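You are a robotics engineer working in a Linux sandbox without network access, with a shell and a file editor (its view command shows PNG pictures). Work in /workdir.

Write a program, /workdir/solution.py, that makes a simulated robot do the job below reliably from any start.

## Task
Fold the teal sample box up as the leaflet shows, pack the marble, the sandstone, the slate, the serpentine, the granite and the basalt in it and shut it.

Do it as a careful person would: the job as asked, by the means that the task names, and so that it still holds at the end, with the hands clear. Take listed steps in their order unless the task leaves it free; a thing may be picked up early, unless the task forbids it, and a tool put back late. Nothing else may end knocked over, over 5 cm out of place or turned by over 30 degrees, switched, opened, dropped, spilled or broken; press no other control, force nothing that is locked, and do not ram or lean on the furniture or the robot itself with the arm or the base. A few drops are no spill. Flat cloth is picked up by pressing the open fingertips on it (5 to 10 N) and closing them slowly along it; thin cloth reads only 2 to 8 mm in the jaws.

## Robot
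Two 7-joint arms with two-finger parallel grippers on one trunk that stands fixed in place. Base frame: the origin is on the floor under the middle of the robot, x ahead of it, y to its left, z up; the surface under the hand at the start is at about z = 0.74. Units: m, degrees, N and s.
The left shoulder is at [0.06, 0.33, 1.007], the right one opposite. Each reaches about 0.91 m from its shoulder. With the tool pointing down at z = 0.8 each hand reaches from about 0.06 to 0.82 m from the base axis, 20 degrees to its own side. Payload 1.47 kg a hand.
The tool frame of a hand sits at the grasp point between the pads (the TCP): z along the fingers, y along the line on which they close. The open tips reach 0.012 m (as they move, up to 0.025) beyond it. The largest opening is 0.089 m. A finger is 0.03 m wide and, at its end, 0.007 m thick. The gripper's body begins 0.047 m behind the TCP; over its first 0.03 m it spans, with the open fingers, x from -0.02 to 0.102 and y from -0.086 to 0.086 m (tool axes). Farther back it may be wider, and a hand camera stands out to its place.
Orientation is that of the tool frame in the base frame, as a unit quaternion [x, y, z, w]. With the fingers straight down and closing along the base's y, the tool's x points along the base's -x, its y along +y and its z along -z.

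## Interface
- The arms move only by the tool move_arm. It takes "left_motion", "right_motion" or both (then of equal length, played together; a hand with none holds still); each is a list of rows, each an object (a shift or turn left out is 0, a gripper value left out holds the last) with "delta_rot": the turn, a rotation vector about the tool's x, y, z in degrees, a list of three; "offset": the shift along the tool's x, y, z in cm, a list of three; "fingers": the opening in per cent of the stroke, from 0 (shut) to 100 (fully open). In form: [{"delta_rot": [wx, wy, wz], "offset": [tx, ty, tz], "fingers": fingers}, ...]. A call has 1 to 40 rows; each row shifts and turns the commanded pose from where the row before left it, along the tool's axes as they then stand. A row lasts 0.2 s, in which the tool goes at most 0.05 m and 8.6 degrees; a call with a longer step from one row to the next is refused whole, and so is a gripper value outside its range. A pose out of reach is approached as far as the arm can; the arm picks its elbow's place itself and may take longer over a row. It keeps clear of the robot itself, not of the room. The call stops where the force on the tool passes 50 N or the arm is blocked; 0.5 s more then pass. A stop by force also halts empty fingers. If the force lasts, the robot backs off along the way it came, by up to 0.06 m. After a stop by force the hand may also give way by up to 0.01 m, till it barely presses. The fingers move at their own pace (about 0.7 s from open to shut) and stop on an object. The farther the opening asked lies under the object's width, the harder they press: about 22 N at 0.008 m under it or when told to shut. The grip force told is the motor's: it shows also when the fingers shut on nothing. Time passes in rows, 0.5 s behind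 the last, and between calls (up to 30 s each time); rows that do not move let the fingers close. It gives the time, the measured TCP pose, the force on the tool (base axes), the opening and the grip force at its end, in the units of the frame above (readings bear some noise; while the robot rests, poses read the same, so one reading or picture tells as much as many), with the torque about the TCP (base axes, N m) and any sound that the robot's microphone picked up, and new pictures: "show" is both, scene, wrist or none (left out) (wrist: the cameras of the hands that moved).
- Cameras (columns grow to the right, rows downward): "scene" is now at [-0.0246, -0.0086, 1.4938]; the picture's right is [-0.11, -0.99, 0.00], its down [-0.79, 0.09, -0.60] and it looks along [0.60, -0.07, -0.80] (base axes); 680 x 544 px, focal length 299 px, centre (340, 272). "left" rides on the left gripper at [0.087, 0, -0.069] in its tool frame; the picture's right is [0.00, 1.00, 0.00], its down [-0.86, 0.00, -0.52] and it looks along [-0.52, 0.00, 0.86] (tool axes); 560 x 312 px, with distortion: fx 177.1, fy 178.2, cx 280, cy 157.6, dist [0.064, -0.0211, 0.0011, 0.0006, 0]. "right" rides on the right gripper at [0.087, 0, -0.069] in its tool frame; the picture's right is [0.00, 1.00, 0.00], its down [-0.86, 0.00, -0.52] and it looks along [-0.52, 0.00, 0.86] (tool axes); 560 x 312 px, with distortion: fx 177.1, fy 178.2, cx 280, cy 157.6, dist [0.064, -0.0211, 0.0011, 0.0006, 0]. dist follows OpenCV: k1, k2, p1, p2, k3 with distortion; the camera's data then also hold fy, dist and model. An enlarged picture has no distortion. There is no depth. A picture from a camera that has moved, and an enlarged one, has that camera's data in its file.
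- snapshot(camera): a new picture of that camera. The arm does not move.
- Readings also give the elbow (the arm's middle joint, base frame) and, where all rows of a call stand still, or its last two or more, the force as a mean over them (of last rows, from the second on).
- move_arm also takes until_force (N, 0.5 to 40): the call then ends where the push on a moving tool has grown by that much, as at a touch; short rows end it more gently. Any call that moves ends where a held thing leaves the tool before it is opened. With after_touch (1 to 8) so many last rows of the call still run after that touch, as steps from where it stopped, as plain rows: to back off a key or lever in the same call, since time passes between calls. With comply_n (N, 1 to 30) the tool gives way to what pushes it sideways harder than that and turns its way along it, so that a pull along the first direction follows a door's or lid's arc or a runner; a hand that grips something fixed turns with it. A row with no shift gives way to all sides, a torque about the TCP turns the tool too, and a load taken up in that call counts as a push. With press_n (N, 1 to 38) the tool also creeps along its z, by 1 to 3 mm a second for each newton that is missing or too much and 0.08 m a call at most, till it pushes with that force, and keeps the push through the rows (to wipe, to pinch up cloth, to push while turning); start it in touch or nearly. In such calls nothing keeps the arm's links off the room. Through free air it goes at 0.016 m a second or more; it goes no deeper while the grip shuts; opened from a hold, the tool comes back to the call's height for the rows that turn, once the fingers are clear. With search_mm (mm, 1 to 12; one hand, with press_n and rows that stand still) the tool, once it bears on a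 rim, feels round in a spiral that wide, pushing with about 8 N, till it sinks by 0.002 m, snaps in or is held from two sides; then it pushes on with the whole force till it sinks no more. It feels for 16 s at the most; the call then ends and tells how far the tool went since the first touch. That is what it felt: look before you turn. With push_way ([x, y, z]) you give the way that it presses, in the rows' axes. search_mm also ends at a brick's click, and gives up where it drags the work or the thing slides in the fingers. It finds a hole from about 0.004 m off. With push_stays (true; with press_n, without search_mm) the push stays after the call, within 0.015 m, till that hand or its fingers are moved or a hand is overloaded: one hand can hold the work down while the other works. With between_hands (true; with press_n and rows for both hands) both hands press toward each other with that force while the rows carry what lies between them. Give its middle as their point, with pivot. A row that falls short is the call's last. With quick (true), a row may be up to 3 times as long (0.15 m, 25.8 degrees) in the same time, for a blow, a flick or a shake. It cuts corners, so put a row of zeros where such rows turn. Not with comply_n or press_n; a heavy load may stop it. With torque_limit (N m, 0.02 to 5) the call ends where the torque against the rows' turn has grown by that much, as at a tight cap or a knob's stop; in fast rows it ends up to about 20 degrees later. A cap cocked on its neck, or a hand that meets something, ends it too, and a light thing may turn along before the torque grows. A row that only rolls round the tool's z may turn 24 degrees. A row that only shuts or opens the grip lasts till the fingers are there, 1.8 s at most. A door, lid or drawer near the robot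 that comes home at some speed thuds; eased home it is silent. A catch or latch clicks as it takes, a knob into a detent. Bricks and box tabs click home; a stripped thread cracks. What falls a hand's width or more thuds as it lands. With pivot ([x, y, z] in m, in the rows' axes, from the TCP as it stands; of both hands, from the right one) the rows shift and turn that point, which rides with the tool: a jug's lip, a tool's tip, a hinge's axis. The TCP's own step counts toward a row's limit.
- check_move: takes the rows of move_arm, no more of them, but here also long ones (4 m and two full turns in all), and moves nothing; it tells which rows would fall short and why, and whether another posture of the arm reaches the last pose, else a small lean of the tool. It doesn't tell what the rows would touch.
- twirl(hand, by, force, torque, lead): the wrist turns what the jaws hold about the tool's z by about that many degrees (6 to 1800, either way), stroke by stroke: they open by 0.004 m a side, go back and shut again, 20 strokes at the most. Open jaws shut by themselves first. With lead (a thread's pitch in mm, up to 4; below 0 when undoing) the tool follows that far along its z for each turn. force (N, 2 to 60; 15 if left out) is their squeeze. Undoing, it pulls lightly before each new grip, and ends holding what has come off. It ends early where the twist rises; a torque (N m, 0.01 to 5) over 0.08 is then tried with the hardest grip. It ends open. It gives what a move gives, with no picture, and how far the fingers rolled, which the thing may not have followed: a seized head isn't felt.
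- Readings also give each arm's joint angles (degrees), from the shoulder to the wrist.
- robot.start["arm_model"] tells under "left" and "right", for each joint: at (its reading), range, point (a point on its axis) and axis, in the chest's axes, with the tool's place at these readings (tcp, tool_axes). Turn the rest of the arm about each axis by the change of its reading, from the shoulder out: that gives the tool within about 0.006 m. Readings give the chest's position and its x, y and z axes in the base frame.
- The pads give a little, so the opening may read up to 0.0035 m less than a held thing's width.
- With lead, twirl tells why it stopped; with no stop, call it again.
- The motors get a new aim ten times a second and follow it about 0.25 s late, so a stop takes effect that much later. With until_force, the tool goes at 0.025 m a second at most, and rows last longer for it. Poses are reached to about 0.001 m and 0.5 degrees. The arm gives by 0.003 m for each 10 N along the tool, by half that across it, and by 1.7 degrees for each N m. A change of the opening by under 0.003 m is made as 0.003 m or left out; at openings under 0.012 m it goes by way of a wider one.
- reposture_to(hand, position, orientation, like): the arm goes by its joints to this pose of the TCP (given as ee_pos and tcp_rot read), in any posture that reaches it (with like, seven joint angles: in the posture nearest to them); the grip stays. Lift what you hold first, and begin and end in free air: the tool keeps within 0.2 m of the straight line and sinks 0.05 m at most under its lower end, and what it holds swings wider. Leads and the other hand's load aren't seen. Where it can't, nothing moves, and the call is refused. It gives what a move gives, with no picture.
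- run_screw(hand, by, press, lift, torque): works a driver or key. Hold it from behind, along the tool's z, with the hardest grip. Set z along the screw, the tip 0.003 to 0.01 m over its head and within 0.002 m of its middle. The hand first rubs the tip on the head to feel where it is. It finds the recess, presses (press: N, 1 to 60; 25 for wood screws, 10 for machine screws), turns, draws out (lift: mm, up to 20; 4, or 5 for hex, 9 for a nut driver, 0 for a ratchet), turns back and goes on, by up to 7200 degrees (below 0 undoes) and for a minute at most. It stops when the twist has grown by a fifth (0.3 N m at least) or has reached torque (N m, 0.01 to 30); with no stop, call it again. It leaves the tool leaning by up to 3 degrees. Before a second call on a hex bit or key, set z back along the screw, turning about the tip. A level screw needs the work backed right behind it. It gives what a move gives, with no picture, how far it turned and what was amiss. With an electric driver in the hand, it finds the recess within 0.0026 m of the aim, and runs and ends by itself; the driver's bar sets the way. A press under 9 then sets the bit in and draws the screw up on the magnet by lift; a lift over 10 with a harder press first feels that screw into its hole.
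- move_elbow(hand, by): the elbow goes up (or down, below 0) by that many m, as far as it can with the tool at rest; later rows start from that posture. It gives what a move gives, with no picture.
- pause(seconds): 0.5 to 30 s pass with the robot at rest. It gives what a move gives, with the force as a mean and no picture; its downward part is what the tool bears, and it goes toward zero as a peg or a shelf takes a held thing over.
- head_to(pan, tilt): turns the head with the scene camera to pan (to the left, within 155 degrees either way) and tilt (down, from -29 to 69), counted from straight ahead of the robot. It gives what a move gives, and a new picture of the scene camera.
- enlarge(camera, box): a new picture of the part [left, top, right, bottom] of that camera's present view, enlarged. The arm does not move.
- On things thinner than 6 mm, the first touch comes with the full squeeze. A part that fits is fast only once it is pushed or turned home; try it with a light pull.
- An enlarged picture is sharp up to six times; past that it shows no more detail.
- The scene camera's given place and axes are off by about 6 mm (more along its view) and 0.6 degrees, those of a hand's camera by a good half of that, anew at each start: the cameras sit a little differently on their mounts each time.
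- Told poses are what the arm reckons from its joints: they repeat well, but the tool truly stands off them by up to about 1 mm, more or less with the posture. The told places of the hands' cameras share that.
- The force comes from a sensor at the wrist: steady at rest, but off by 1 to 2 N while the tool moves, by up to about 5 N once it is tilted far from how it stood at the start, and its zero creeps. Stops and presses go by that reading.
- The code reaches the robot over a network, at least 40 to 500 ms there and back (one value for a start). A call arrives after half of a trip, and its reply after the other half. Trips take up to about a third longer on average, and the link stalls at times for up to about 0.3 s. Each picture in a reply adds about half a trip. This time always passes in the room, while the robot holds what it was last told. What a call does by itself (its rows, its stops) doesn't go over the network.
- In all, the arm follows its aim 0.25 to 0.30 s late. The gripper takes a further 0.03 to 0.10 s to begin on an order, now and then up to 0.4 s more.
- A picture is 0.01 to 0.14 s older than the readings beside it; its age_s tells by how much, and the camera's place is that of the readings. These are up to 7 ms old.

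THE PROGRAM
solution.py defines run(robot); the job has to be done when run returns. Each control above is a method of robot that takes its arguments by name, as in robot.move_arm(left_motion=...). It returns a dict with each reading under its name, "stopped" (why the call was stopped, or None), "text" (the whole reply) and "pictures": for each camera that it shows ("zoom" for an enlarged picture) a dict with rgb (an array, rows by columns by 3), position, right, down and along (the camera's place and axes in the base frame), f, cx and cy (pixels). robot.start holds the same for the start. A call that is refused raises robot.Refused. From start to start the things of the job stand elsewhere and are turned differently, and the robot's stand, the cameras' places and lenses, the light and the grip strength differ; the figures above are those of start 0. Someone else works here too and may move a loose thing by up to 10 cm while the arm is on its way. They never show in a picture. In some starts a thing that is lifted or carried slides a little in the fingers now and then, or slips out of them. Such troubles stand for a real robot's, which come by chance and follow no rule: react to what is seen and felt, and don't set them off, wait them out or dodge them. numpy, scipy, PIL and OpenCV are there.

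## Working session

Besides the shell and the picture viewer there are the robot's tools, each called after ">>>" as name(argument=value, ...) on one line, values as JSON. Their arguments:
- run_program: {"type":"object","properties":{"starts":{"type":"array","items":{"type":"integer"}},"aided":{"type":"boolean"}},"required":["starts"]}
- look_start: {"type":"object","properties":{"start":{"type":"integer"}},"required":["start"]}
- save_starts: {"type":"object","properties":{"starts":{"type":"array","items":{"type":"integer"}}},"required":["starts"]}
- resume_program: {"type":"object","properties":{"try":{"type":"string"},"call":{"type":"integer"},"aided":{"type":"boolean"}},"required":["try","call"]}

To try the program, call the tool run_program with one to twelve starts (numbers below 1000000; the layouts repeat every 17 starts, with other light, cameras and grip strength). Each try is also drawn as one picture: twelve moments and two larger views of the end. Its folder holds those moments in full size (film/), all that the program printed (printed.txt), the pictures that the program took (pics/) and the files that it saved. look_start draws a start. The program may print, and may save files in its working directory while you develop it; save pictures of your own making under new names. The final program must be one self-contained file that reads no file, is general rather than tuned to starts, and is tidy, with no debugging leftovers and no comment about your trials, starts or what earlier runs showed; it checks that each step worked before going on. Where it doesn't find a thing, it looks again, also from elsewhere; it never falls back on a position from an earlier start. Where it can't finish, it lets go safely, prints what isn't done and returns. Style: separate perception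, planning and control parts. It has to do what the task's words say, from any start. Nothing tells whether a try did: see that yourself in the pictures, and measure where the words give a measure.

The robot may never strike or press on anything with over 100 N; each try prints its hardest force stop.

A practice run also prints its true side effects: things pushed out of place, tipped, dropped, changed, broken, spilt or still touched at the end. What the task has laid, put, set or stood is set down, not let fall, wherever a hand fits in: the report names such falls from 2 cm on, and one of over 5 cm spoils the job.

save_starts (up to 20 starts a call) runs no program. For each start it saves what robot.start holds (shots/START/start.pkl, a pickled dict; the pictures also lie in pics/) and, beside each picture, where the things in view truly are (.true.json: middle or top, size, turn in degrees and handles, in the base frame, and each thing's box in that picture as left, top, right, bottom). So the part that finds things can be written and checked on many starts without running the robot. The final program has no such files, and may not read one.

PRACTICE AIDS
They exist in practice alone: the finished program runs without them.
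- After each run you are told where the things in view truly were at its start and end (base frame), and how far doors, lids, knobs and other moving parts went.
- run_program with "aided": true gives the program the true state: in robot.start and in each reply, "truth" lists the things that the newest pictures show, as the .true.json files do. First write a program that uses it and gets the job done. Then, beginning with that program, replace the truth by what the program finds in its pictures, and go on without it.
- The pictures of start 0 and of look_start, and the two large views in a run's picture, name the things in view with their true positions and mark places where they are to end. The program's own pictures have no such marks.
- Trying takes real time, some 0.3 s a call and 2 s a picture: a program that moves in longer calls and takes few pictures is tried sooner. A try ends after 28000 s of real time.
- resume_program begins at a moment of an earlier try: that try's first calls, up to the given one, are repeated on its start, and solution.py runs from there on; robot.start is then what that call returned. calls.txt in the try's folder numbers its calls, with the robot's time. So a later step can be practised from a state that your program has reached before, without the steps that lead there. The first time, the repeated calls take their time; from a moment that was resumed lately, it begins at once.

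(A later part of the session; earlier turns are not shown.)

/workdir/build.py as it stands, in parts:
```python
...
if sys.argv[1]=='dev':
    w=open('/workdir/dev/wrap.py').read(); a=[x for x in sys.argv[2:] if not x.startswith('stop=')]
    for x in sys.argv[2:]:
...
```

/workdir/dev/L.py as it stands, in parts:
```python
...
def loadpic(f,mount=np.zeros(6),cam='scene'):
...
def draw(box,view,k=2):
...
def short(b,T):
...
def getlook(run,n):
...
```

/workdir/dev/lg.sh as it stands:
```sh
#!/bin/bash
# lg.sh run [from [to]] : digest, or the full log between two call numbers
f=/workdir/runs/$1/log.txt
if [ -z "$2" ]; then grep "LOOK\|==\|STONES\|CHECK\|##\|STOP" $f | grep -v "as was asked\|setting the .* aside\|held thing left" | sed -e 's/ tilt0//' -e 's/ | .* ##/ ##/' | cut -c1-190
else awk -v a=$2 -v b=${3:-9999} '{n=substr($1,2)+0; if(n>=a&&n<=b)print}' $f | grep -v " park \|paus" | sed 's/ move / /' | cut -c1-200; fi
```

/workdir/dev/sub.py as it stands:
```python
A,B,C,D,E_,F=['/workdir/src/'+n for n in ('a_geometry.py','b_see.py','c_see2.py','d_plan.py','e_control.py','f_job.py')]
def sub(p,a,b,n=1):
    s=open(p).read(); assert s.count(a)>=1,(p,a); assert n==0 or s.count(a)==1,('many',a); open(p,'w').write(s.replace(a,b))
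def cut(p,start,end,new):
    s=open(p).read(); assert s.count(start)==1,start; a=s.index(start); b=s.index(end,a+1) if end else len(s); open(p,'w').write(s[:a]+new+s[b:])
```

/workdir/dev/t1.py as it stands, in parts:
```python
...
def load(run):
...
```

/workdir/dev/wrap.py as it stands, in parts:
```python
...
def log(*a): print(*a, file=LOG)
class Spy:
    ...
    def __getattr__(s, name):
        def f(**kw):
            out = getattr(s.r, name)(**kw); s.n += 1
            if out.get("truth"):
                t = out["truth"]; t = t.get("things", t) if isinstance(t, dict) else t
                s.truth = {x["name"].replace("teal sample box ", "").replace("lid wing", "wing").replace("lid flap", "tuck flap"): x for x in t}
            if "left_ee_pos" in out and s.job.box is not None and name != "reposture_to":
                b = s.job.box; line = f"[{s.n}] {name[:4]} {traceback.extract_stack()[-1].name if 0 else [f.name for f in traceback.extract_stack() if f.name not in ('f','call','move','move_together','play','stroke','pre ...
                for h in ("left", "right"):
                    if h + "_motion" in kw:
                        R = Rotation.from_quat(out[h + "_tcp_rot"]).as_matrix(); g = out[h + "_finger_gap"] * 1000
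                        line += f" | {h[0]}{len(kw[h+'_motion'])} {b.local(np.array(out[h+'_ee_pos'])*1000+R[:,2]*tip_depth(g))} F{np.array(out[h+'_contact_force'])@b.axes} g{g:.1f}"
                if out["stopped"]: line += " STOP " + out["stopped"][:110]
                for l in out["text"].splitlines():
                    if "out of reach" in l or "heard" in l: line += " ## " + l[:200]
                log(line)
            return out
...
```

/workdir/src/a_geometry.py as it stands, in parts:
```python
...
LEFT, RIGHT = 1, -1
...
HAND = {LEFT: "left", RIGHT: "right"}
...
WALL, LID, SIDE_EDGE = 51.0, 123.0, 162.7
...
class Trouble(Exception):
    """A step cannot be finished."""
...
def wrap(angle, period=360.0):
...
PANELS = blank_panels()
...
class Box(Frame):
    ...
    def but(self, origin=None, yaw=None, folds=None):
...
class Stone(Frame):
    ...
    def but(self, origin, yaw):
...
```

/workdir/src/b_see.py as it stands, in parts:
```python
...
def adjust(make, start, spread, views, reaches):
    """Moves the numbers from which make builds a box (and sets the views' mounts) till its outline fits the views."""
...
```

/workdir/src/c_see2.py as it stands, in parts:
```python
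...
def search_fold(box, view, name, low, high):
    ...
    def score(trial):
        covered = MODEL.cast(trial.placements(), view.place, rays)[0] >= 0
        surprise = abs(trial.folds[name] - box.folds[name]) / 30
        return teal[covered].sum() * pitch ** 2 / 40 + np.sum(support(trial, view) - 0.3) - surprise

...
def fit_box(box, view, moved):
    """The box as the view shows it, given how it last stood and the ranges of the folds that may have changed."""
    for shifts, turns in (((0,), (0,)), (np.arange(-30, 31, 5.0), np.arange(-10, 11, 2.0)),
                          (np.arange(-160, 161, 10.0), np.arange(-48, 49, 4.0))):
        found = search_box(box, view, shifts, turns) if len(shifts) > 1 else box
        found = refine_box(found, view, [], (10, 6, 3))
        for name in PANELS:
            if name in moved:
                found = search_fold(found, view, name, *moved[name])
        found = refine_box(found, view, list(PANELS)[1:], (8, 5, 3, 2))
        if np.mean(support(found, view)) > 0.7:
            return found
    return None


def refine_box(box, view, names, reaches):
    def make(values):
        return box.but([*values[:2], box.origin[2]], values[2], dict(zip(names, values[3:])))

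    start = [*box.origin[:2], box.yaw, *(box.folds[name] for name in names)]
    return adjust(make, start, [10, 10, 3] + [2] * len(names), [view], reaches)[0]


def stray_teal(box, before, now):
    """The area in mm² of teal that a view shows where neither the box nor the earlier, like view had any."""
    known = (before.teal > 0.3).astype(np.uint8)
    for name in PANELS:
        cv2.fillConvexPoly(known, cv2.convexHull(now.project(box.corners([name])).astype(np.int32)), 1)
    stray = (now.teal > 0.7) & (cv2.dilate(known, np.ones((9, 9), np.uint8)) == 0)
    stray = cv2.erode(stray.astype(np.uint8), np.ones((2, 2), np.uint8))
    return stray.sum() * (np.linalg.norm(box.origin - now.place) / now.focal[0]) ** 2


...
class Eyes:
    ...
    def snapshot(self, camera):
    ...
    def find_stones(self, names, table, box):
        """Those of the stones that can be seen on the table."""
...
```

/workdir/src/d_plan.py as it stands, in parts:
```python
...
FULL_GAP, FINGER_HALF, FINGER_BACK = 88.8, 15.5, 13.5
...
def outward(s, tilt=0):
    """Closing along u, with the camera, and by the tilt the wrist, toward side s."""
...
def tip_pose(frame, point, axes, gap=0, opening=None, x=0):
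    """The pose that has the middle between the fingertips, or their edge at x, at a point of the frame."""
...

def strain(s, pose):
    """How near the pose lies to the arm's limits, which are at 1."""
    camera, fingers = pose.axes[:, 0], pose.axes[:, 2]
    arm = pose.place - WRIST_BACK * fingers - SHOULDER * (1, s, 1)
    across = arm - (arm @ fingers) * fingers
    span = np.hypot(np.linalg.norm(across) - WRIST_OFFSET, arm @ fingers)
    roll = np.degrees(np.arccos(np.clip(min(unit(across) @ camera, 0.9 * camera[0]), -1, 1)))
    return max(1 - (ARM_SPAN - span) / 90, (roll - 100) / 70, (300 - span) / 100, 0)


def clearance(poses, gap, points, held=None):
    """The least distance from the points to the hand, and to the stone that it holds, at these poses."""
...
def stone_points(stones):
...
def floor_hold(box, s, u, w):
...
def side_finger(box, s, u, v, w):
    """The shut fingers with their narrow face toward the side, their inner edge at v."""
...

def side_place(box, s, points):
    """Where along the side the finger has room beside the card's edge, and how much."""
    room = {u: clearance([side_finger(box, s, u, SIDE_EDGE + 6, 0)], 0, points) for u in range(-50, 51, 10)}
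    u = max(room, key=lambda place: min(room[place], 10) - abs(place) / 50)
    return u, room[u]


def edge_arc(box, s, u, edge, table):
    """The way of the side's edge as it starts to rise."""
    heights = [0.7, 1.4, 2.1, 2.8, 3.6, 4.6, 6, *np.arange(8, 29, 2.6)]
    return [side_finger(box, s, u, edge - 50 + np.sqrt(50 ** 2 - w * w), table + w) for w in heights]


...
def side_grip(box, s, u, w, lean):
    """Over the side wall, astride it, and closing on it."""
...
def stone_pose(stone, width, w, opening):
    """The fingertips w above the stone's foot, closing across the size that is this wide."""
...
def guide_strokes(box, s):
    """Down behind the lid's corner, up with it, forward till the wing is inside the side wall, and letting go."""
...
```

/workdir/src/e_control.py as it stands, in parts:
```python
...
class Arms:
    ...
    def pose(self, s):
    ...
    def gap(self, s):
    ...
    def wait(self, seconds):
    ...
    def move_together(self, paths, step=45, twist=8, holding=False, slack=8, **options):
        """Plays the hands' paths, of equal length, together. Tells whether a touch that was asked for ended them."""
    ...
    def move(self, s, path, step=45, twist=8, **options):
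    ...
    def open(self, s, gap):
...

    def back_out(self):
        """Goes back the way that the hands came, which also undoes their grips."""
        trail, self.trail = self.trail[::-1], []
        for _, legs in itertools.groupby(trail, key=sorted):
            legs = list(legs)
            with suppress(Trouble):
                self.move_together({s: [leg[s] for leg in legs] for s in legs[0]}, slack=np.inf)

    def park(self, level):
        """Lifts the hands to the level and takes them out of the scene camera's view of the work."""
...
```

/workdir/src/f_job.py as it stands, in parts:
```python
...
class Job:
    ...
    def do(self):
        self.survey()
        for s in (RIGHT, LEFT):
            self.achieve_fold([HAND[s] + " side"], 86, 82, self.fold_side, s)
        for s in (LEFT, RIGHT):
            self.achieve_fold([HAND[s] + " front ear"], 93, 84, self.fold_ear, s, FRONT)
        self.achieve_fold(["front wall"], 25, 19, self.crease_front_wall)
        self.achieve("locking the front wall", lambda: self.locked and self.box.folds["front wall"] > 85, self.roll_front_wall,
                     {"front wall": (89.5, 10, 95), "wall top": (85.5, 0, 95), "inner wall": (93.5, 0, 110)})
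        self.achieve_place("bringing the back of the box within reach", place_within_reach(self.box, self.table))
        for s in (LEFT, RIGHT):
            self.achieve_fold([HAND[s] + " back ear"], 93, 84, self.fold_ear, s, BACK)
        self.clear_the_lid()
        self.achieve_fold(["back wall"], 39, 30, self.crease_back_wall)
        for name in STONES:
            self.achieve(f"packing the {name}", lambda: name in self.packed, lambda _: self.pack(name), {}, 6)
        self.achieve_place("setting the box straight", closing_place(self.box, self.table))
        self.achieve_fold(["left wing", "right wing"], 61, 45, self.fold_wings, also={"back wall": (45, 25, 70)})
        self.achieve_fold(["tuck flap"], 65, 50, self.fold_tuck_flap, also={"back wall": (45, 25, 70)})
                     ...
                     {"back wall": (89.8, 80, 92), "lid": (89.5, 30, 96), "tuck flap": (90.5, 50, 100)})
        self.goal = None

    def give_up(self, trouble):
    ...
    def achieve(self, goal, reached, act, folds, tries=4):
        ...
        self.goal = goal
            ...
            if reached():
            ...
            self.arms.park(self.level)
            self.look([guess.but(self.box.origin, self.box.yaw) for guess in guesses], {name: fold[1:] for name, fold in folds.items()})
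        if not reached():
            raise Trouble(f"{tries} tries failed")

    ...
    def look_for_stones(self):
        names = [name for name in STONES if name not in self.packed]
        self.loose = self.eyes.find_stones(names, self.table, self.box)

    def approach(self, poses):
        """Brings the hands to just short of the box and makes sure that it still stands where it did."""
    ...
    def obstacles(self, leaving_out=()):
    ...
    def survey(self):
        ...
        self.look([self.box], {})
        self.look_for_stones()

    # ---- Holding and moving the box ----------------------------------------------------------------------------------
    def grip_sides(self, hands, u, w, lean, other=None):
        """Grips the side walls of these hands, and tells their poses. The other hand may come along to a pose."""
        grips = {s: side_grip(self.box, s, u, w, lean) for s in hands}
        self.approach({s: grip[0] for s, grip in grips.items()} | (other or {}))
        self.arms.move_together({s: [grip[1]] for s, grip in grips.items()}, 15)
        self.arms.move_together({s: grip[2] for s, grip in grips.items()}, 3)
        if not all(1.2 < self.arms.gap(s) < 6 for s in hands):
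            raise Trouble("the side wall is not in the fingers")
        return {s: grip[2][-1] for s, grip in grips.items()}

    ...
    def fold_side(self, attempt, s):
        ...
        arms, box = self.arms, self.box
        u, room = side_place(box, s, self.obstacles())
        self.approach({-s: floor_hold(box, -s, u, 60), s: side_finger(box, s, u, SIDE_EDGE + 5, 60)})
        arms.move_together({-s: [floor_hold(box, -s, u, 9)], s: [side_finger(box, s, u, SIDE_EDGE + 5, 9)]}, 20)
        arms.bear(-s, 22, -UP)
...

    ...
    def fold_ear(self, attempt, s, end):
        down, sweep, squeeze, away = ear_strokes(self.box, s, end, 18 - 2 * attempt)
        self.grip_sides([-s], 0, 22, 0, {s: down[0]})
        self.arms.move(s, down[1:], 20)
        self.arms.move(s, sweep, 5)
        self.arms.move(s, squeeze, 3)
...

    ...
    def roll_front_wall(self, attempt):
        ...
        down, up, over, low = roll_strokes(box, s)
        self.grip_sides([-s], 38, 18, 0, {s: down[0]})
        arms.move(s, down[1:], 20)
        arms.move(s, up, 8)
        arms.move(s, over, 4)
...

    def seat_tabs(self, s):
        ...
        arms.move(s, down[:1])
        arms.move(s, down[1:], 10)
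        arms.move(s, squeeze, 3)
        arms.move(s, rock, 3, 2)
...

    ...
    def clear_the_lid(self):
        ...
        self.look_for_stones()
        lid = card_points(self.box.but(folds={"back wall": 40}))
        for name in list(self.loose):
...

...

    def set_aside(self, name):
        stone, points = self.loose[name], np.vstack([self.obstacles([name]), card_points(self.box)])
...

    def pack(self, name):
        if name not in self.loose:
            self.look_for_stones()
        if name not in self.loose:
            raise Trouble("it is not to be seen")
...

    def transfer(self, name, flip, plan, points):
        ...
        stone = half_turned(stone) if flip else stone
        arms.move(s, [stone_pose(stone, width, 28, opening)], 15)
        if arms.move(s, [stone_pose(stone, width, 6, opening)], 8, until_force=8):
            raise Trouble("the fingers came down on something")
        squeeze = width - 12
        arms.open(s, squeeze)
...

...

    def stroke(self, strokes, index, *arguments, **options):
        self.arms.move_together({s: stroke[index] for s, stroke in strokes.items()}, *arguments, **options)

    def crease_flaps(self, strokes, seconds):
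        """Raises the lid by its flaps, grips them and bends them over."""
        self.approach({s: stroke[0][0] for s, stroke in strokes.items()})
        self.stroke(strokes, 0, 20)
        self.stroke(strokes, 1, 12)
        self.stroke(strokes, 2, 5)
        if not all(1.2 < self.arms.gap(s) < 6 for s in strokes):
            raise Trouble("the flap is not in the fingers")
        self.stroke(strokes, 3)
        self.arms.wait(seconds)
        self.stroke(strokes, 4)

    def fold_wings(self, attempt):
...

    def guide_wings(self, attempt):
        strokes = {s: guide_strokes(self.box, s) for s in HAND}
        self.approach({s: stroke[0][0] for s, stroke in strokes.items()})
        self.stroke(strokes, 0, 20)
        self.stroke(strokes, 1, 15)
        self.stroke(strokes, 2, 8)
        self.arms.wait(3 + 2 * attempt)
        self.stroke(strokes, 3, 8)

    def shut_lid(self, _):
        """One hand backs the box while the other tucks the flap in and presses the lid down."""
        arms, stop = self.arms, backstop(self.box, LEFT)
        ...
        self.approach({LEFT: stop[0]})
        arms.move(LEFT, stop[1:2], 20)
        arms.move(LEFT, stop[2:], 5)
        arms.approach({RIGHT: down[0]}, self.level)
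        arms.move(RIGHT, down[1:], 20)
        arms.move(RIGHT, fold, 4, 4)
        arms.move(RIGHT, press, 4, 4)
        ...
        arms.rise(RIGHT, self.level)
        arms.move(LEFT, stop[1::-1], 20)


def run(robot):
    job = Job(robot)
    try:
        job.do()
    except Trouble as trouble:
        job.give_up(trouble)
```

View /workdir/v/a.png

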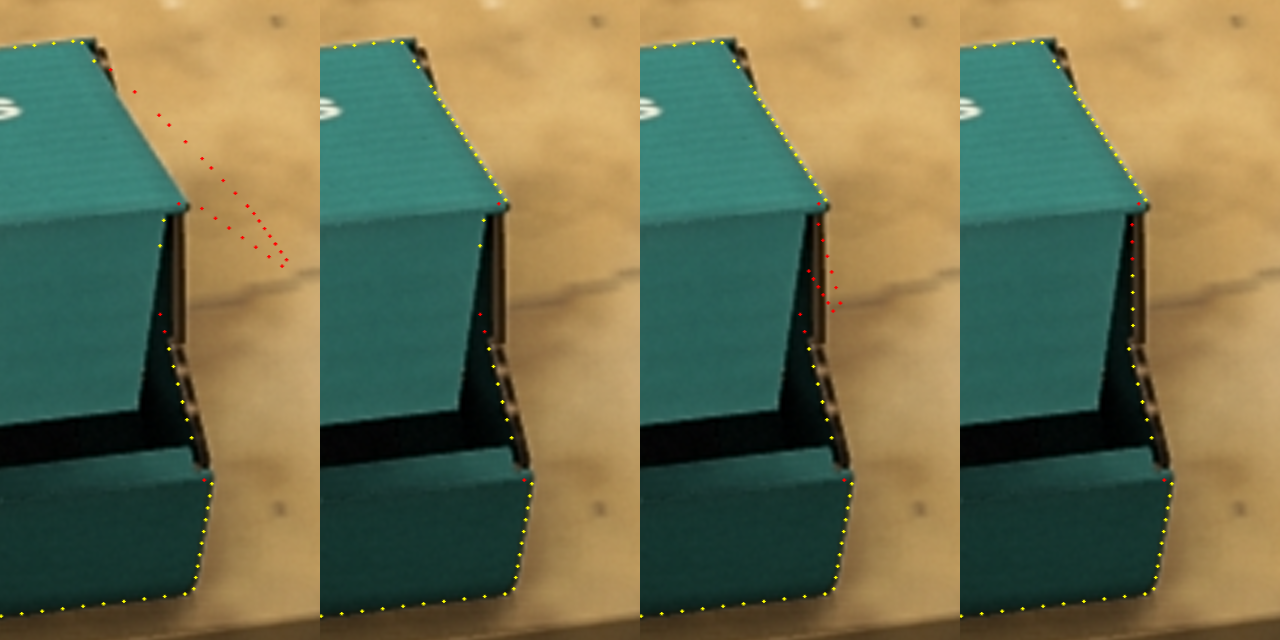

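```bash
cd /workdir && python3 - <<'E'
exec(open('/workdir/dev/sub.py').read())
sub(C,"box.folds[name]) / 30","box.folds[name]) / 8")
sub(C,'''        found = refine_box(found, view, [], (10, 6, 3))''','''        found = refine_box(found, [view], [], (10, 6, 3))''')
sub(C,"refine_box(found, view, list(PANELS)[1:]","refine_box(found, [view], list(PANELS)[1:]")
cut(C,"def refine_box","def stray_teal",'''def refine_box(box, views, names, reaches, doubt=2):
    """Fits the box's place and these folds to the views."""
    def make(values):
        return box.but([*values[:2], box.origin[2]], values[2], dict(zip(names, values[3:])))

    start = [*box.origin[:2], box.yaw, *(box.folds[name] for name in names)]
    return adjust(make, start, [10, 10, 3] + [doubt] * len(names), views, reaches)[0]


''')
# control
sub(E_,'''    def back_out(self):''','''    def descend(self, paths):
        """Goes slowly where nothing should be in the way, and no farther if something is."""
        if self.move_together(paths, 5, until_force=10):
            raise Trouble("the fingers came down on something")

    def pinch(self, paths, widest):
        """Plays paths that end with the fingers shut on card."""
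        self.move_together(paths, 4)
        if any(self.gap(s) > 5 for s in paths):
            self.wait(1.5)
        if not all(1.2 < self.gap(s) < widest for s in paths):
            raise Trouble("the card is not in the fingers")

    def back_out(self):''')
# job
sub(F,'''        self.arms.move_together({s: [grip[1]] for s, grip in grips.items()}, 15)
        self.arms.move_together({s: grip[2] for s, grip in grips.items()}, 3)
        if not all(1.2 < self.arms.gap(s) < 6 for s in hands):
            raise Trouble("the side wall is not in the fingers")
''','''        self.arms.descend({s: [grip[1]] for s, grip in grips.items()})
        self.arms.pinch({s: grip[2] for s, grip in grips.items()}, 6)
''')
sub(F,'''        grips = {s: side_grip(self.box, s, u, w, lean) for s in hands}
''','''        grips = {s: side_grip(self.box, s, u, w, lean) for s in hands}
        self.make_room([grip[1] for grip in grips.values()])
''')
sub(F,'''        u, room = side_place(box, s, self.obstacles())
''','''        u = side_place(box, s, self.obstacles())
        self.make_room([side_finger(box, s, u, SIDE_EDGE + 5, 0)])
''')
sub(F,"arms.move_together({-s: [floor_hold(box, -s, u, 9)], s: [side_finger(box, s, u, SIDE_EDGE + 5, 9)]}, 20)","arms.descend({-s: [floor_hold(box, -s, u, 9)], s: [side_finger(box, s, u, SIDE_EDGE + 5, 9)]})")
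cut(D,"def side_place","def edge_arc",'''def side_place(box, s, points):
    """Where along the side the finger has the most room beside the card's edge."""
    return max(range(-50, 51, 10),
               key=lambda u: min(clearance([side_finger(box, s, u, SIDE_EDGE + 5, 0)], 0, points), 10) - abs(u) / 50)


''')
sub(F,'''        self.grip_sides([-s], 0, 22, 0, {s: down[0]})
        self.arms.move(s, down[1:], 20)
''','''        self.make_room(down + sweep)
        self.grip_sides([-s], 0, 22, 0, {s: down[0]})
        self.arms.descend({s: down[1:]})
''')
sub(F,'''        self.grip_sides([-s], 38, 18, 0, {s: down[0]})
        arms.move(s, down[1:], 20)
''','''        self.make_room(down)
        self.grip_sides([-s], 38, 18, 0, {s: down[0]})
        arms.descend({s: down[1:]})
''')
sub(F,"        arms.move(s, down[1:], 10)\n","        arms.descend({s: down[1:]})\n")
sub(F,'''        self.stroke(strokes, 0, 20)
        self.stroke(strokes, 1, 12)
        self.stroke(strokes, 2, 5)
        if not all(1.2 < self.arms.gap(s) < 6 for s in strokes):
            raise Trouble("the flap is not in the fingers")
        self.stroke(strokes, 3)
        self.arms.wait(seconds)
        self.stroke(strokes, 4)
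''','''        self.arms.descend(down)
        self.arms.move_together(up, 12)
        self.arms.pinch(grip, 10)
        self.arms.move_together(fold)
        self.arms.wait(seconds)
        self.arms.move_together(away)
''')
sub(F,'''        """Raises the lid by its flaps, grips them and bends them over."""
        self.approach({s: stroke[0][0] for s, stroke in strokes.items()})
''','''        """Raises the lid by its flaps, grips them and bends them over."""
        down, up, grip, fold, away = by_stroke(strokes)
        self.approach({s: path[0] for s, path in down.items()})
''')
cut(F,"    def stroke(self","    def crease_flaps","")
cut(F,"    def guide_wings","    def shut_lid",'''    def guide_wings(self, attempt):
        """Both hands hold the wings in while they lower the lid, till the wings are between the side walls."""
        down, up, forward, away = by_stroke({s: guide_strokes(self.box, s) for s in HAND})
        self.approach({s: path[0] for s, path in down.items()})
        self.arms.descend(down)
        self.arms.move_together(up, 15)
        self.arms.move_together(forward, 8)
        self.arms.wait(3 + 2 * attempt)
        self.arms.move_together(away, 8)

''')
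sub(D,"def strain(s, pose):",'''def by_stroke(strokes):
    """From each hand's strokes, the hands' paths for each stroke."""
    return [dict(zip(strokes, paths)) for paths in zip(*strokes.values())]


def strain(s, pose):''')
sub(F,"        arms.move(RIGHT, down[1:], 20)\n","        arms.descend({RIGHT: down[1:]})\n")
sub(F,"        arms.move(LEFT, stop[1:2], 20)\n","        arms.descend({LEFT: stop[1:2]})\n")
sub(F,'''        self.loose = self.eyes.find_stones(names, self.table, self.box)
''','''        if names:
            self.loose.update(self.eyes.find_stones(names, self.table, self.box))
''')
sub(F,'''{name: fold[1:] for name, fold in folds.items()})
''','''{name: fold[1:] for name, fold in folds.items()})
            self.look_for_stones()
''')
sub(F,'''        self.look_for_stones()
        lid = card''','''        lid = card''')
sub(F,'''        if name not in self.loose:
            self.look_for_stones()
        if name not in self.loose:''','''        if name not in self.loose:''')
sub(F,'''    def set_aside(self, name):''','''    def make_room(self, poses):
        """Sets aside the stones that lie where a hand has to go."""
        for name, stone in list(self.loose.items()):
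            if min(clearance([pose], pose.opening, stone_points([stone])) for pose in poses) < 2:
                self.set_aside(name)
                self.arms.park(self.level)

    def set_aside(self, name):''')
sub(F,'''        arms.move(s, [stone_pose(stone, width, 28, opening)], 15)
        if arms.move(s, [stone_pose(stone, width, 6, opening)], 8, until_force=8):
            raise Trouble("the fingers came down on something")
''','''        arms.descend({s: [stone_pose(stone, width, w, opening) for w in (32, 6)]})
''')
sub(F,'''        self.goal = None
''','''        self.check_lid()
''')
sub(F,'''        arms.move(LEFT, stop[1::-1], 20)
''','''        arms.move(LEFT, stop[1::-1], 20)

    def check_lid(self):
        views = [self.eyes.last_look]
        for s in HAND:
            self.arms.approach({s: tip_pose(self.box, (0, s * 170, 110), outward(s), FULL_GAP)}, self.level)
            views.append(self.eyes.snapshot(HAND[s]))
        self.arms.park(self.level)
        self.box = refine_box(self.box, views, ["back wall", "lid"], (6, 4, 2, 2), 6)
''')
sub('dev/wrap.py',"'play','stroke',","'play','pinch','descend',")
E
python3 build.py dev
```

```text
(no output)
```

>>> run_program(starts=[1,4,6,12], aided=true)

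```text
start 1: the program ran to its end; ended at 868 s after 417 calls; force stops 0; side effects: none; picture: runs/055_start1/film.png
truly, at the start (base frame, m): teal sample box middle [0.528, 0.156, 0.741], turned -108.0 degrees; marble middle [0.73, 0.339, 0.75], turned 42.0 degrees; teal sample box inside top [0.529, 0.155, 0.743], turned -108.0 degrees; sandstone middle [0.412, -0.112, 0.75], turned -125.0 degrees; slate middle [0.501, -0.122, 0.75], turned 127.0 degrees; serpentine middle [0.467, 0.378, 0.75], turned -156.0 degrees; granite middle [0.627, 0.449, 0.75], turned -120.0 degrees; basalt middle [0.624, -0.232, 0.75], turned 41.0 degrees; teal sample box right side middle [0.486, 0.025, 0.741], turned to 0.0 degrees (shut 90.0, open 0.0); teal sample box right back ear middle [0.574, -0.003, 0.741], turned to 0.0 degrees (shut 90.0, open 0.0); teal sample box right front ear middle [0.398, 0.053, 0.741], turned to -0.0 degrees (shut 90.0, open 0.0); teal sample box inner wall middle [0.385, 0.201, 0.741], turned to -0.0 degrees (shut 90.0, open 0.0); teal sample box wall top middle [0.412, 0.193, 0.741], turned to -0.0 degrees (shut 90.0, open 0.0); teal sample box right lid wing middle [0.663, -0.02, 0.741], turned to 0.0 degrees (shut 90.0, open 0.0); teal sample box front wall middle [0.44, 0.184, 0.741], turned to -0.0 degrees (shut 90.0, open 0.0); teal sample box left front ear middle [0.481, 0.314, 0.741], turned to -0.0 degrees (shut 90.0, open 0.0)
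truly, at the end (base frame, m): teal sample box inside top [0.476, -0.03, 0.743], turned -90.0 degrees; teal sample box right side middle [0.475, -0.141, 0.767], turned to 89.5 degrees (shut 90.0, open 0.0); teal sample box right lid wing middle [0.477, -0.137, 0.773], turned to 87.9 degrees (shut 90.0, open 0.0)
truly, parts that move: teal sample box right side turns from 90 (shut) to 0 (open) degrees: 0 at the start, 0 to 146.7 on the way, 89.5 at the end; teal sample box right back ear turns from 90 (shut) to 0 (open) degrees: 0 at the start, -27.9 to 160.2 on the way, 90.1 at the end; teal sample box right front ear turns from 90 (shut) to 0 (open) degrees: -0 at the start, -27.9 to 160.9 on the way, 89.6 at the end; teal sample box inner wall turns from 90 (shut) to 0 (open) degrees: -0 at the start, -0 to 108.8 on the way, 92.8 at the end; teal sample box wall top turns from 90 (shut) to 0 (open) degrees: -0 at the start, -0 to 96.8 on the way, 86.4 at the end; teal sample box right lid wing turns from 90 (shut) to 0 (open) degrees: 0 at the start, 0 to 108.1 on the way, 87.9 at the end; teal sample box front wall turns from 90 (shut) to 0 (open) degrees: -0 at the start, -0 to 91 on the way, 89.4 at the end; teal sample box left front ear turns from 90 (shut) to 0 (open) degrees: -0 at the start, -27.4 to 160.7 on the way, 89.6 at the end
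DONE [417] LOOK (473.3,-30.2,739.1,0.4) sup0.52 err[-0.7 -0.2] 0.4 tilt0 fw=90 wt=84 iw=93 bw=87 lid=93 tf=89 ls=91 lfe=92 lbe=92 lw=88 rs=92/90 rfe=91 rbe=92 rw=88

start 4: the program ran to its end; ended at 887 s after 419 calls; force stops 0; side effects: none; picture: runs/055_start4/film.png
truly, at the start (base frame, m): teal sample box middle [0.52, 0.126, 0.741], turned -64.0 degrees; marble middle [0.474, 0.357, 0.75], turned -5.0 degrees; teal sample box inside top [0.522, 0.127, 0.743], turned -64.0 degrees; sandstone middle [0.456, -0.13, 0.75], turned -152.0 degrees; slate middle [0.551, -0.194, 0.75], turned 69.0 degrees; serpentine middle [0.738, 0.396, 0.75], turned -96.0 degrees; granite middle [0.46, 0.433, 0.75], turned -173.0 degrees; basalt middle [0.65, -0.212, 0.75], turned 98.0 degrees; teal sample box right front ear middle [0.496, -0.037, 0.741], turned to -0.0 degrees (shut 90.0, open 0.0); teal sample box right side middle [0.58, 0.003, 0.741], turned to 0.0 degrees (shut 90.0, open 0.0); teal sample box inner wall middle [0.386, 0.062, 0.741], turned to -0.0 degrees (shut 90.0, open 0.0); teal sample box wall top middle [0.411, 0.074, 0.741], turned to -0.0 degrees (shut 90.0, open 0.0); teal sample box left front ear middle [0.378, 0.21, 0.741], turned to -0.0 degrees (shut 90.0, open 0.0); teal sample box front wall middle [0.437, 0.087, 0.741], turned to -0.0 degrees (shut 90.0, open 0.0); teal sample box left side middle [0.461, 0.25, 0.741], turned to 0.0 degrees (shut 90.0, open 0.0); teal sample box left back ear middle [0.544, 0.29, 0.741], turned to 0.0 degrees (shut 90.0, open 0.0)
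truly, at the end (base frame, m): teal sample box inside top [0.472, -0.029, 0.743], turned -90.0 degrees; teal sample box right side middle [0.47, -0.141, 0.767], turned to 89.5 degrees (shut 90.0, open 0.0); teal sample box right lid wing middle [0.472, -0.137, 0.773], turned to 87.9 degrees (shut 90.0, open 0.0)
truly, parts that move: teal sample box right front ear turns from 90 (shut) to 0 (open) degrees: -0 at the start, -26.1 to 162.1 on the way, 89.6 at the end; teal sample box right side turns from 90 (shut) to 0 (open) degrees: 0 at the start, 0 to 145.6 on the way, 89.5 at the end; teal sample box inner wall turns from 90 (shut) to 0 (open) degrees: -0 at the start, -0 to 108.9 on the way, 92.1 at the end; teal sample box wall top turns from 90 (shut) to 0 (open) degrees: -0 at the start, -0 to 96.3 on the way, 87.1 at the end; teal sample box left front ear turns from 90 (shut) to 0 (open) degrees: -0 at the start, -31.3 to 161.2 on the way, 89.6 at the end; teal sample box front wall turns from 90 (shut) to 0 (open) degrees: -0 at the start, -0.6 to 91.1 on the way, 89.4 at the end; teal sample box left side turns from 90 (shut) to 0 (open) degrees: 0 at the start, 0 to 147.7 on the way, 89.9 at the end; teal sample box left back ear turns from 90 (shut) to 0 (open) degrees: 0 at the start, -31.3 to 160.1 on the way, 90.3 at the end
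DONE [419] LOOK (470.7,-28.9,738.8,0.2) sup0.91 err[0.7 0.1] 0.2 tilt0 fw=90 wt=84 iw=93 bw=90 lid=89 tf=89 ls=90 lfe=90 lbe=93 lw=88 rs=91/90 rfe=92/90 rbe=93 rw=91/88

start 6: the program ran to its end; ended at 894 s after 438 calls; force stops 0; side effects: none; picture: runs/055_start6/film.png
truly, at the start (base frame, m): teal sample box middle [0.499, 0.056, 0.741], turned -112.0 degrees; marble middle [0.685, 0.369, 0.75], turned 49.0 degrees; teal sample box inside top [0.5, 0.055, 0.743], turned -112.0 degrees; sandstone middle [0.627, -0.195, 0.75], turned 146.0 degrees; slate middle [0.535, -0.19, 0.75], turned 77.0 degrees; serpentine middle [0.713, 0.273, 0.75], turned 23.0 degrees; granite middle [0.58, 0.314, 0.75], turned 89.0 degrees; basalt middle [0.378, -0.168, 0.75], turned 85.0 degrees; teal sample box right side middle [0.448, -0.072, 0.741], turned to 0.0 degrees (shut 90.0, open 0.0); teal sample box right back ear middle [0.533, -0.105, 0.741], turned to 0.0 degrees (shut 90.0, open 0.0); teal sample box right front ear middle [0.362, -0.038, 0.741], turned to -0.0 degrees (shut 90.0, open 0.0); teal sample box right lid wing middle [0.622, -0.128, 0.741], turned to 0.0 degrees (shut 90.0, open 0.0); teal sample box back wall middle [0.584, 0.022, 0.741], turned to -0.0 degrees (shut 90.0, open 0.0); teal sample box front wall middle [0.413, 0.09, 0.741], turned to -0.0 degrees (shut 90.0, open 0.0); teal sample box wall top middle [0.386, 0.1, 0.741], turned to -0.0 degrees (shut 90.0, open 0.0); teal sample box inner wall middle [0.36, 0.111, 0.741], turned to -0.0 degrees (shut 90.0, open 0.0)
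truly, at the end (base frame, m): teal sample box inside top [0.472, -0.028, 0.743], turned -90.0 degrees; teal sample box right side middle [0.47, -0.14, 0.767], turned to 90.1 degrees (shut 90.0, open 0.0); teal sample box right lid wing middle [0.473, -0.136, 0.773], turned to 88.0 degrees (shut 90.0, open 0.0)
truly, parts that move: teal sample box right side turns from 90 (shut) to 0 (open) degrees: 0 at the start, 0 to 148.8 on the way, 90.1 at the end; teal sample box right back ear turns from 90 (shut) to 0 (open) degrees: 0 at the start, -36.2 to 160.9 on the way, 90.6 at the end; teal sample box right front ear turns from 90 (shut) to 0 (open) degrees: -0 at the start, -36.3 to 161.1 on the way, 89.6 at the end; teal sample box right lid wing turns from 90 (shut) to 0 (open) degrees: 0 at the start, 0 to 107.9 on the way, 88 at the end; teal sample box back wall turns from 90 (shut) to 0 (open) degrees: -0 at the start, -1.1 to 90.6 on the way, 89.7 at the end; teal sample box front wall turns from 90 (shut) to 0 (open) degrees: -0 at the start, -0 to 91.1 on the way, 89.4 at the end; teal sample box wall top turns from 90 (shut) to 0 (open) degrees: -0 at the start, -0 to 97.1 on the way, 85.9 at the end; teal sample box inner wall turns from 90 (shut) to 0 (open) degrees: -0 at the start, -0 to 108.7 on the way, 93.3 at the end
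DONE [438] LOOK (469.1,-29.2,738.8,-0.2) sup0.55 err[-1.9 -1.2] -0.2 tilt0 fw=90 wt=84 iw=93 bw=88 lid=93 tf=89 ls=91 lfe=91 lbe=93 lw=89 rs=92 rfe=91 rbe=93 rw=89

start 12: the program ran to its end; ended at 896 s after 436 calls; force stops 0; side effects: none; picture: runs/055_start12/film.png
truly, at the start (base frame, m): teal sample box middle [0.587, 0.066, 0.741], turned -115.0 degrees; marble middle [0.441, 0.395, 0.75], turned -144.0 degrees; teal sample box inside top [0.589, 0.066, 0.743], turned -115.0 degrees; sandstone middle [0.627, -0.171, 0.75], turned 90.0 degrees; slate middle [0.746, -0.181, 0.75], turned 57.0 degrees; serpentine middle [0.668, 0.344, 0.75], turned 31.0 degrees; granite middle [0.557, 0.351, 0.75], turned 158.0 degrees; basalt middle [0.516, -0.247, 0.75], turned 128.0 degrees; teal sample box right front ear middle [0.445, -0.018, 0.741], turned to -0.0 degrees (shut 90.0, open 0.0); teal sample box right side middle [0.529, -0.058, 0.741], turned to 0.0 degrees (shut 90.0, open 0.0); teal sample box right back ear middle [0.612, -0.097, 0.741], turned to 0.0 degrees (shut 90.0, open 0.0); teal sample box front wall middle [0.504, 0.106, 0.741], turned to -0.0 degrees (shut 90.0, open 0.0); teal sample box wall top middle [0.478, 0.118, 0.741], turned to -0.0 degrees (shut 90.0, open 0.0); teal sample box inner wall middle [0.452, 0.13, 0.741], turned to -0.0 degrees (shut 90.0, open 0.0); teal sample box left front ear middle [0.562, 0.23, 0.741], turned to -0.0 degrees (shut 90.0, open 0.0); teal sample box back wall middle [0.671, 0.027, 0.741], turned to -0.0 degrees (shut 90.0, open 0.0)
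truly, at the end (base frame, m): teal sample box inside top [0.475, -0.028, 0.743], turned -91.0 degrees; teal sample box right side middle [0.472, -0.14, 0.767], turned to 89.2 degrees (shut 90.0, open 0.0); teal sample box right lid wing middle [0.474, -0.136, 0.774], turned to 87.8 degrees (shut 90.0, open 0.0)
truly, parts that move: teal sample box right front ear turns from 90 (shut) to 0 (open) degrees: -0 at the start, -29.1 to 163.7 on the way, 89.6 at the end; teal sample box right side turns from 90 (shut) to 0 (open) degrees: 0 at the start, 0 to 147.2 on the way, 89.2 at the end; teal sample box right back ear turns from 90 (shut) to 0 (open) degrees: 0 at the start, -29 to 159.7 on the way, 89.7 at the end; teal sample box front wall turns from 90 (shut) to 0 (open) degrees: -0 at the start, -16.4 to 91.1 on the way, 89.4 at the end; teal sample box wall top turns from 90 (shut) to 0 (open) degrees: -0 at the start, -0 to 90.7 on the way, 85.4 at the end; teal sample box inner wall turns from 90 (shut) to 0 (open) degrees: -0 at the start, -0 to 109 on the way, 93.7 at the end; teal sample box left front ear turns from 90 (shut) to 0 (open) degrees: -0 at the start, -23 to 162 on the way, 89.6 at the end; teal sample box back wall turns from 90 (shut) to 0 (open) degrees: -0 at the start, -1.1 to 90.5 on the way, 90 at the end
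DONE [436] LOOK (472.1,-26.8,739.7,-0.7) sup0.56 err[-1.9  1.2] 0.3 tilt0 fw=91 wt=84 iw=93 bw=88 lid=92 tf=89 ls=91 lfe=92 lbe=93 lw=89 rs=89 rfe=92/90 rbe=92 rw=88
```

```bash
cd /workdir && cat > dev/sum.py <<'E'
"""sum.py runprefix : one digest per run"""
import sys,glob,re
for d in sorted(glob.glob(f'/workdir/runs/{sys.argv[1]}*')):
    L=open(d+'/log.txt').read().splitlines(); goal=None; out=[]; n=0; sup=[]; big=[]
    def flush():
        if goal and n>1 or (goal and n and ('aside' in goal or 'reach' in goal)): out.append(f'{goal}x{n}')
    for l in L:
        if ' == ' in l: flush(); goal=l.split(']')[0][1:]+':'+re.sub(r' \(.*|the |folding |setting ','',l.split(' == ')[1]); n=0
        elif ' LOOK ' in l: n+=1; sup.append(float(re.search(r'sup([\d.]+)',l).group(1)))
        elif 'STOP' in l and 'as was asked' not in l and 'held thing' not in l or '##' in l and 'click' not in l: out.append(l.split(' | ')[0]+' '+re.split('STOP|##',l)[1][:90])
        m=re.search(r'F\[([^\]]*)\]',l)
        for f in re.findall(r'F\[([^\]]*)\]',l):
            f=sum(float(x)**2 for x in f.replace('-',' -').split())**.5
            if f>27: big.append(l.split(' | ')[0].replace(' move','')+f':{f:.0f}')
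    flush()
    b=[re.search(r'bw=(\d+)',l).group(1) for l in L if ' LOOK ' in l and 'bw=' in l]
    print(d.split('/')[-1],'minsup',min(sup),'bw',b[:1],'|','; '.join(out),'| F',big)
E
python3 dev/sum.py 055; grep -h "LOOK" runs/055_start1/log.txt | tail -2;  grep -h "LOOK" runs/055_start6/log.txt | tail -2
cat > dev/t7.py <<'E'
exec(open("/workdir/dev/L.py").read())
run=sys.argv[1]; n=max(int(f.split('look')[1][:-4]) for f in glob.glob(f'/workdir/runs/{run}/look*.pkl'))
v,G,moved,T=getlook(run,n); m=pickle.load(open(f'/workdir/runs/{run}/look{n}.pkl','rb'))[0]
b=fit_box(G[0],v,moved); print(short(b,T))
H=[loadpic(sorted(glob.glob(f'/workdir/runs/{run}/pics/*_{h}.png'))[-1],m[h],h) for h in ('left','right')]
b2=refine_box(b,[v]+H,['back wall','lid'],(6,4,2,2),6); print(short(b2,T))
cv2.imwrite('/workdir/v/a.png',np.vstack([np.hstack([draw(x,h,3)[100:650,450:1200] for h in H]) for x in (b,b2)]))
E
python3 dev/t7.py 055_start1
```

```text
055_start1 minsup 0.81 bw ['38'] | 160:bringing back of box within reachx1 | F []
055_start12 minsup 0.83 bw ['37'] | 96:right front earx2; 179:bringing back of box within reachx1 | F []
055_start4 minsup 0.83 bw ['37'] | 160:bringing back of box within reachx1 | F []
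055_start6 minsup 0.87 bw ['38'] | 163:bringing back of box within reachx1; 216:slate asidex1 | F []
[389] LOOK (476.2,-30.6,739.1,0.3) sup0.83 err[ 2.2 -0.6] 0.3 tilt0 fw=90 wt=84 iw=93 bw=90 lid=51 tf=67 ls=90 lfe=92 lbe=92 lw=88 rs=90 rfe=91 rbe=92 rw=88
[407] LOOK (476.1,-30.6,739.1,0.4) sup0.81 err[ 2.1 -0.6] 0.4 tilt0 fw=90 wt=84 iw=93 bw=90 lid=94 tf=89 ls=91 lfe=92 lbe=92 lw=88 rs=92/90 rfe=91 rbe=92 rw=88
[410] LOOK (471.8,-29.4,738.8,-0.5) sup0.88 err[ 0.8 -0.4] -0.5 tilt0 fw=90 wt=84 iw=93 bw=92 lid=62 tf=67 ls=91 lfe=91 lbe=93 lw=89 rs=90 rfe=91 rbe=93 rw=89
[428] LOOK (471.8,-29.3,738.8,-0.2) sup0.94 err[ 0.8 -1.3] -0.2 tilt0 fw=90 wt=84 iw=93 bw=90 lid=96 tf=89 ls=91 lfe=91 lbe=93 lw=89 rs=92 rfe=91 rbe=93 rw=89
(476.1,-30.6,0.4) fw=90 wt=84 iw=93 bw=90 lid=94 tf=89 ls=91 lfe=92 lbe=92 lw=88 rs=92/90 rfe=91 rbe=92 rw=88
(473.3,-30.2,0.4) fw=90 wt=84 iw=93 bw=87 lid=93 tf=89 ls=91 lfe=92 lbe=92 lw=88 rs=92/90 rfe=91 rbe=92 rw=88
```

View /workdir/v/a.png

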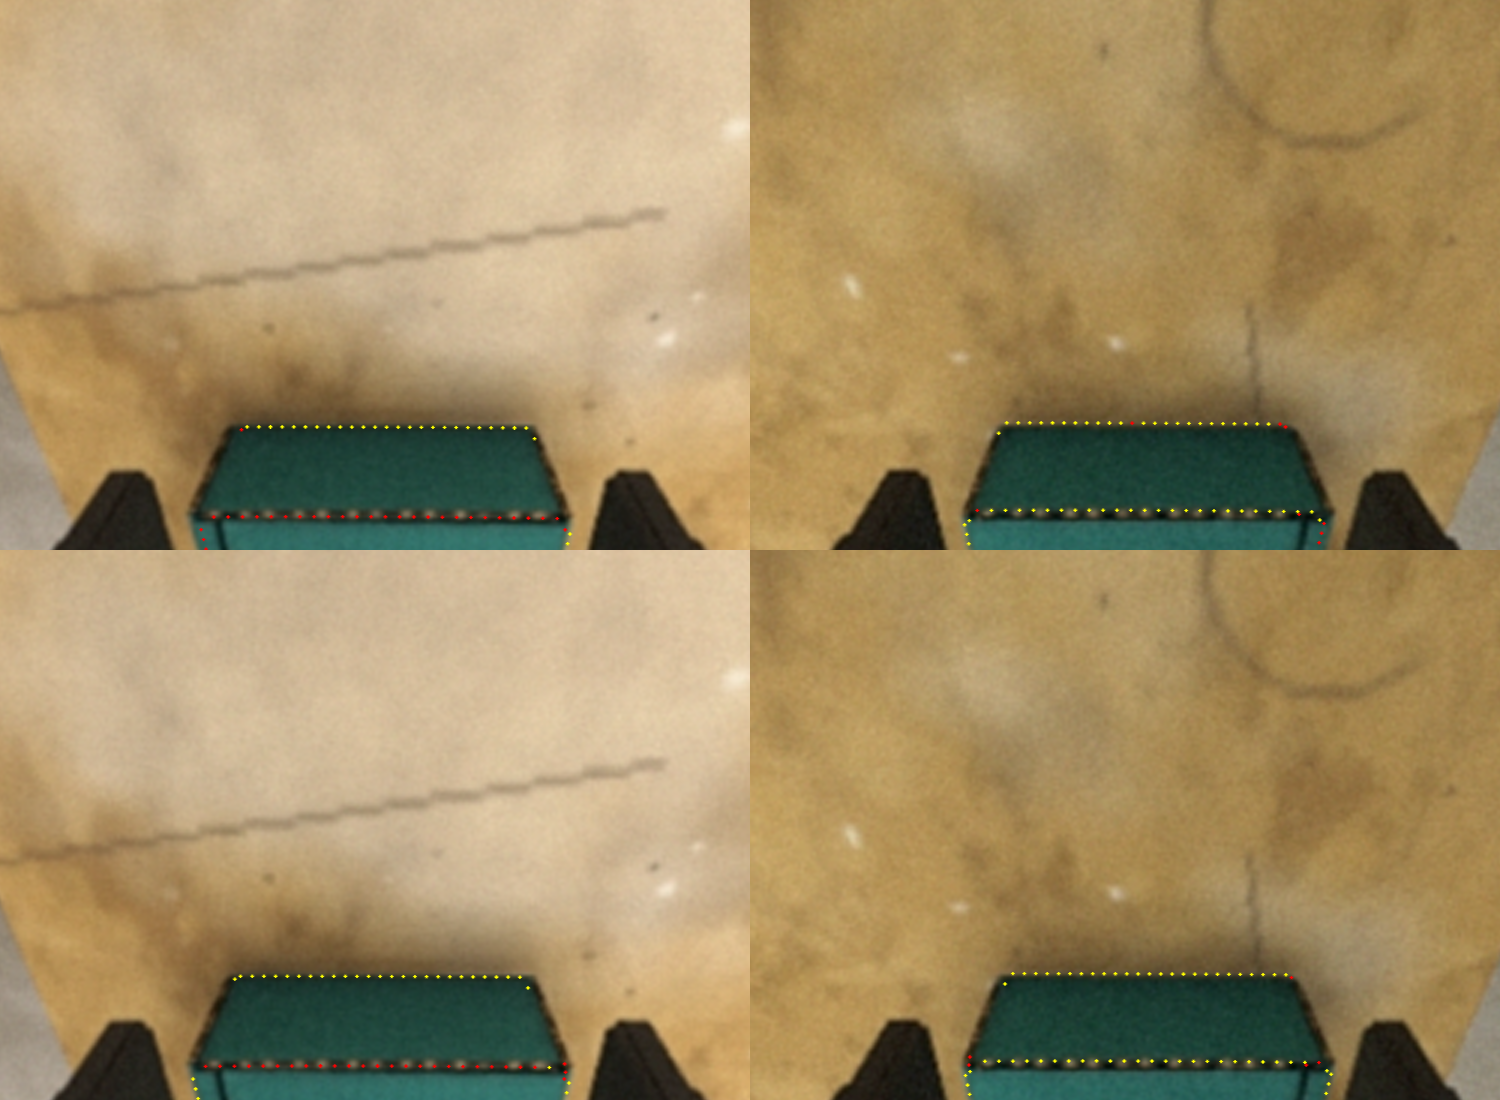

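```bash
cd /workdir && dev/lg.sh 055_start12 77 135 | grep -v "let_go\|approach"
```

```text
[77] STONES marb[0.7 1.7]-1 sand[-0.   0.3]1 slat[ 0.3 -0. ]1 serp[2. 1.]-0 gran[1.7 1.3]-1 basa[ 1.  -0.7]-1
[77] == folding the left front ear (82s)
[80] grip_sides | r10 [   0.6 -116.7   22.8] F[-0.2  0.   0.5] g43.6
[81] grip_sides | r4 [   0.7 -111.6   22.7] F[-0.1  0.2  0.2] g2.9
[82] fold_ear | l10 [-109.5  153.5   24. ] F[0.1 0.  0.2] g0.0
[83] fold_ear | l33 [-43.3  99.4   7.9] F[-0.8  0.5  0.3] g31.9
[84] fold_ear | l5 [-34.6 104.6   7.5] F[-2.   2.3  0.1] g16.5
[86] fold_ear | l15 [-88.7  97.5  85.5] F[-0.2  0.   0.4] g56.8
[94] LOOK (593.3,68.0,739.7,-24.8) sup0.90 err[1.3 0. ] 0.2 tilt0 fw=-2 iw=2/0 ls=82 lfe=93 lbe=-10 rs=85 rbe=-13
[96] STONES marb[0.7 1.7]-1 sand[-0.   0.3]1 slat[ 0.3 -0. ]0 serp[2. 1.]-0 gran[1.7 1.3]-1 basa[ 1.  -0.7]-1
[96] == folding the right front ear (109s)
[99] grip_sides | l10 [  0.1 115.6  21.7] F[-0.   0.1  0.6] g44.0
[100] grip_sides | l4 [ -0.3 111.4  22.5] F[0.3 0.1 0.4] g2.9
[101] fold_ear | r10 [-108.4 -153.6   24.6] F[-0.3 -0.   0.2] g0.0
[102] fold_ear | r33 [ -49.  -101.3    9.5] F[-11.8 -12.6  10.9] g31.7
[103] fold_ear | r5 [ -36.4 -103.3   10. ] F[-6.5 -4.1  6.6] g18.0
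[105] fold_ear | r15 [-87.9 -96.9  84.7] F[-0.1 -0.   0.5] g57.2
[113] LOOK (595.9,67.8,739.7,-24.6) sup0.88 err[ 0.9 -0.2] -0.6 tilt1 fw=-2 ls=84 lfe=95/92 lbe=-9 rs=80 rfe=68 rbe=-13
[115] STONES marb[0.7 1.7]-1 sand[0.3 0.3]1 slat[0.7 0.3]-2 serp[2.  0.7]-1 gran[1.7 1.3]-1 basa[ 1.  -0.7]-1
[118] grip_sides | l10 [ -0.3 116.1  22.1] F[0.1 0.2 0.3] g43.6
[119] grip_sides | l4 [  0.  111.7  22.2] F[0.3 0.3 0.1] g2.9
[120] fold_ear | r10 [-108.6 -154.8   24.1] F[-0.2  0.1  0.7] g0.0
[121] fold_ear | r33 [ -42.7 -100.1    7.8] F[-1.5 -0.5  0.3] g31.9
[122] fold_ear | r5 [ -34.1 -105.1    8.3] F[-1.5 -0.9  1.1] g16.1
[124] fold_ear | r15 [-89.2 -97.1  84.9] F[-0.4 -0.2  0.5] g57.2
[132] LOOK (597.3,68.3,739.7,-24.6) sup0.93 err[2.3 0.3] 0.4 tilt1 fw=-3 ls=84 lfe=94 lbe=-9 rs=84 rfe=94 rbe=-14
[134] STONES marb[0.7 1.7]-1 sand[-0.   0.3]1 slat[ 0.7 -0. ]-1 serp[2. 1.]-0 gran[1.7 1.3]-1 basa[ 1.  -0.7]-1
[134] == folding the front wall (168s)
```

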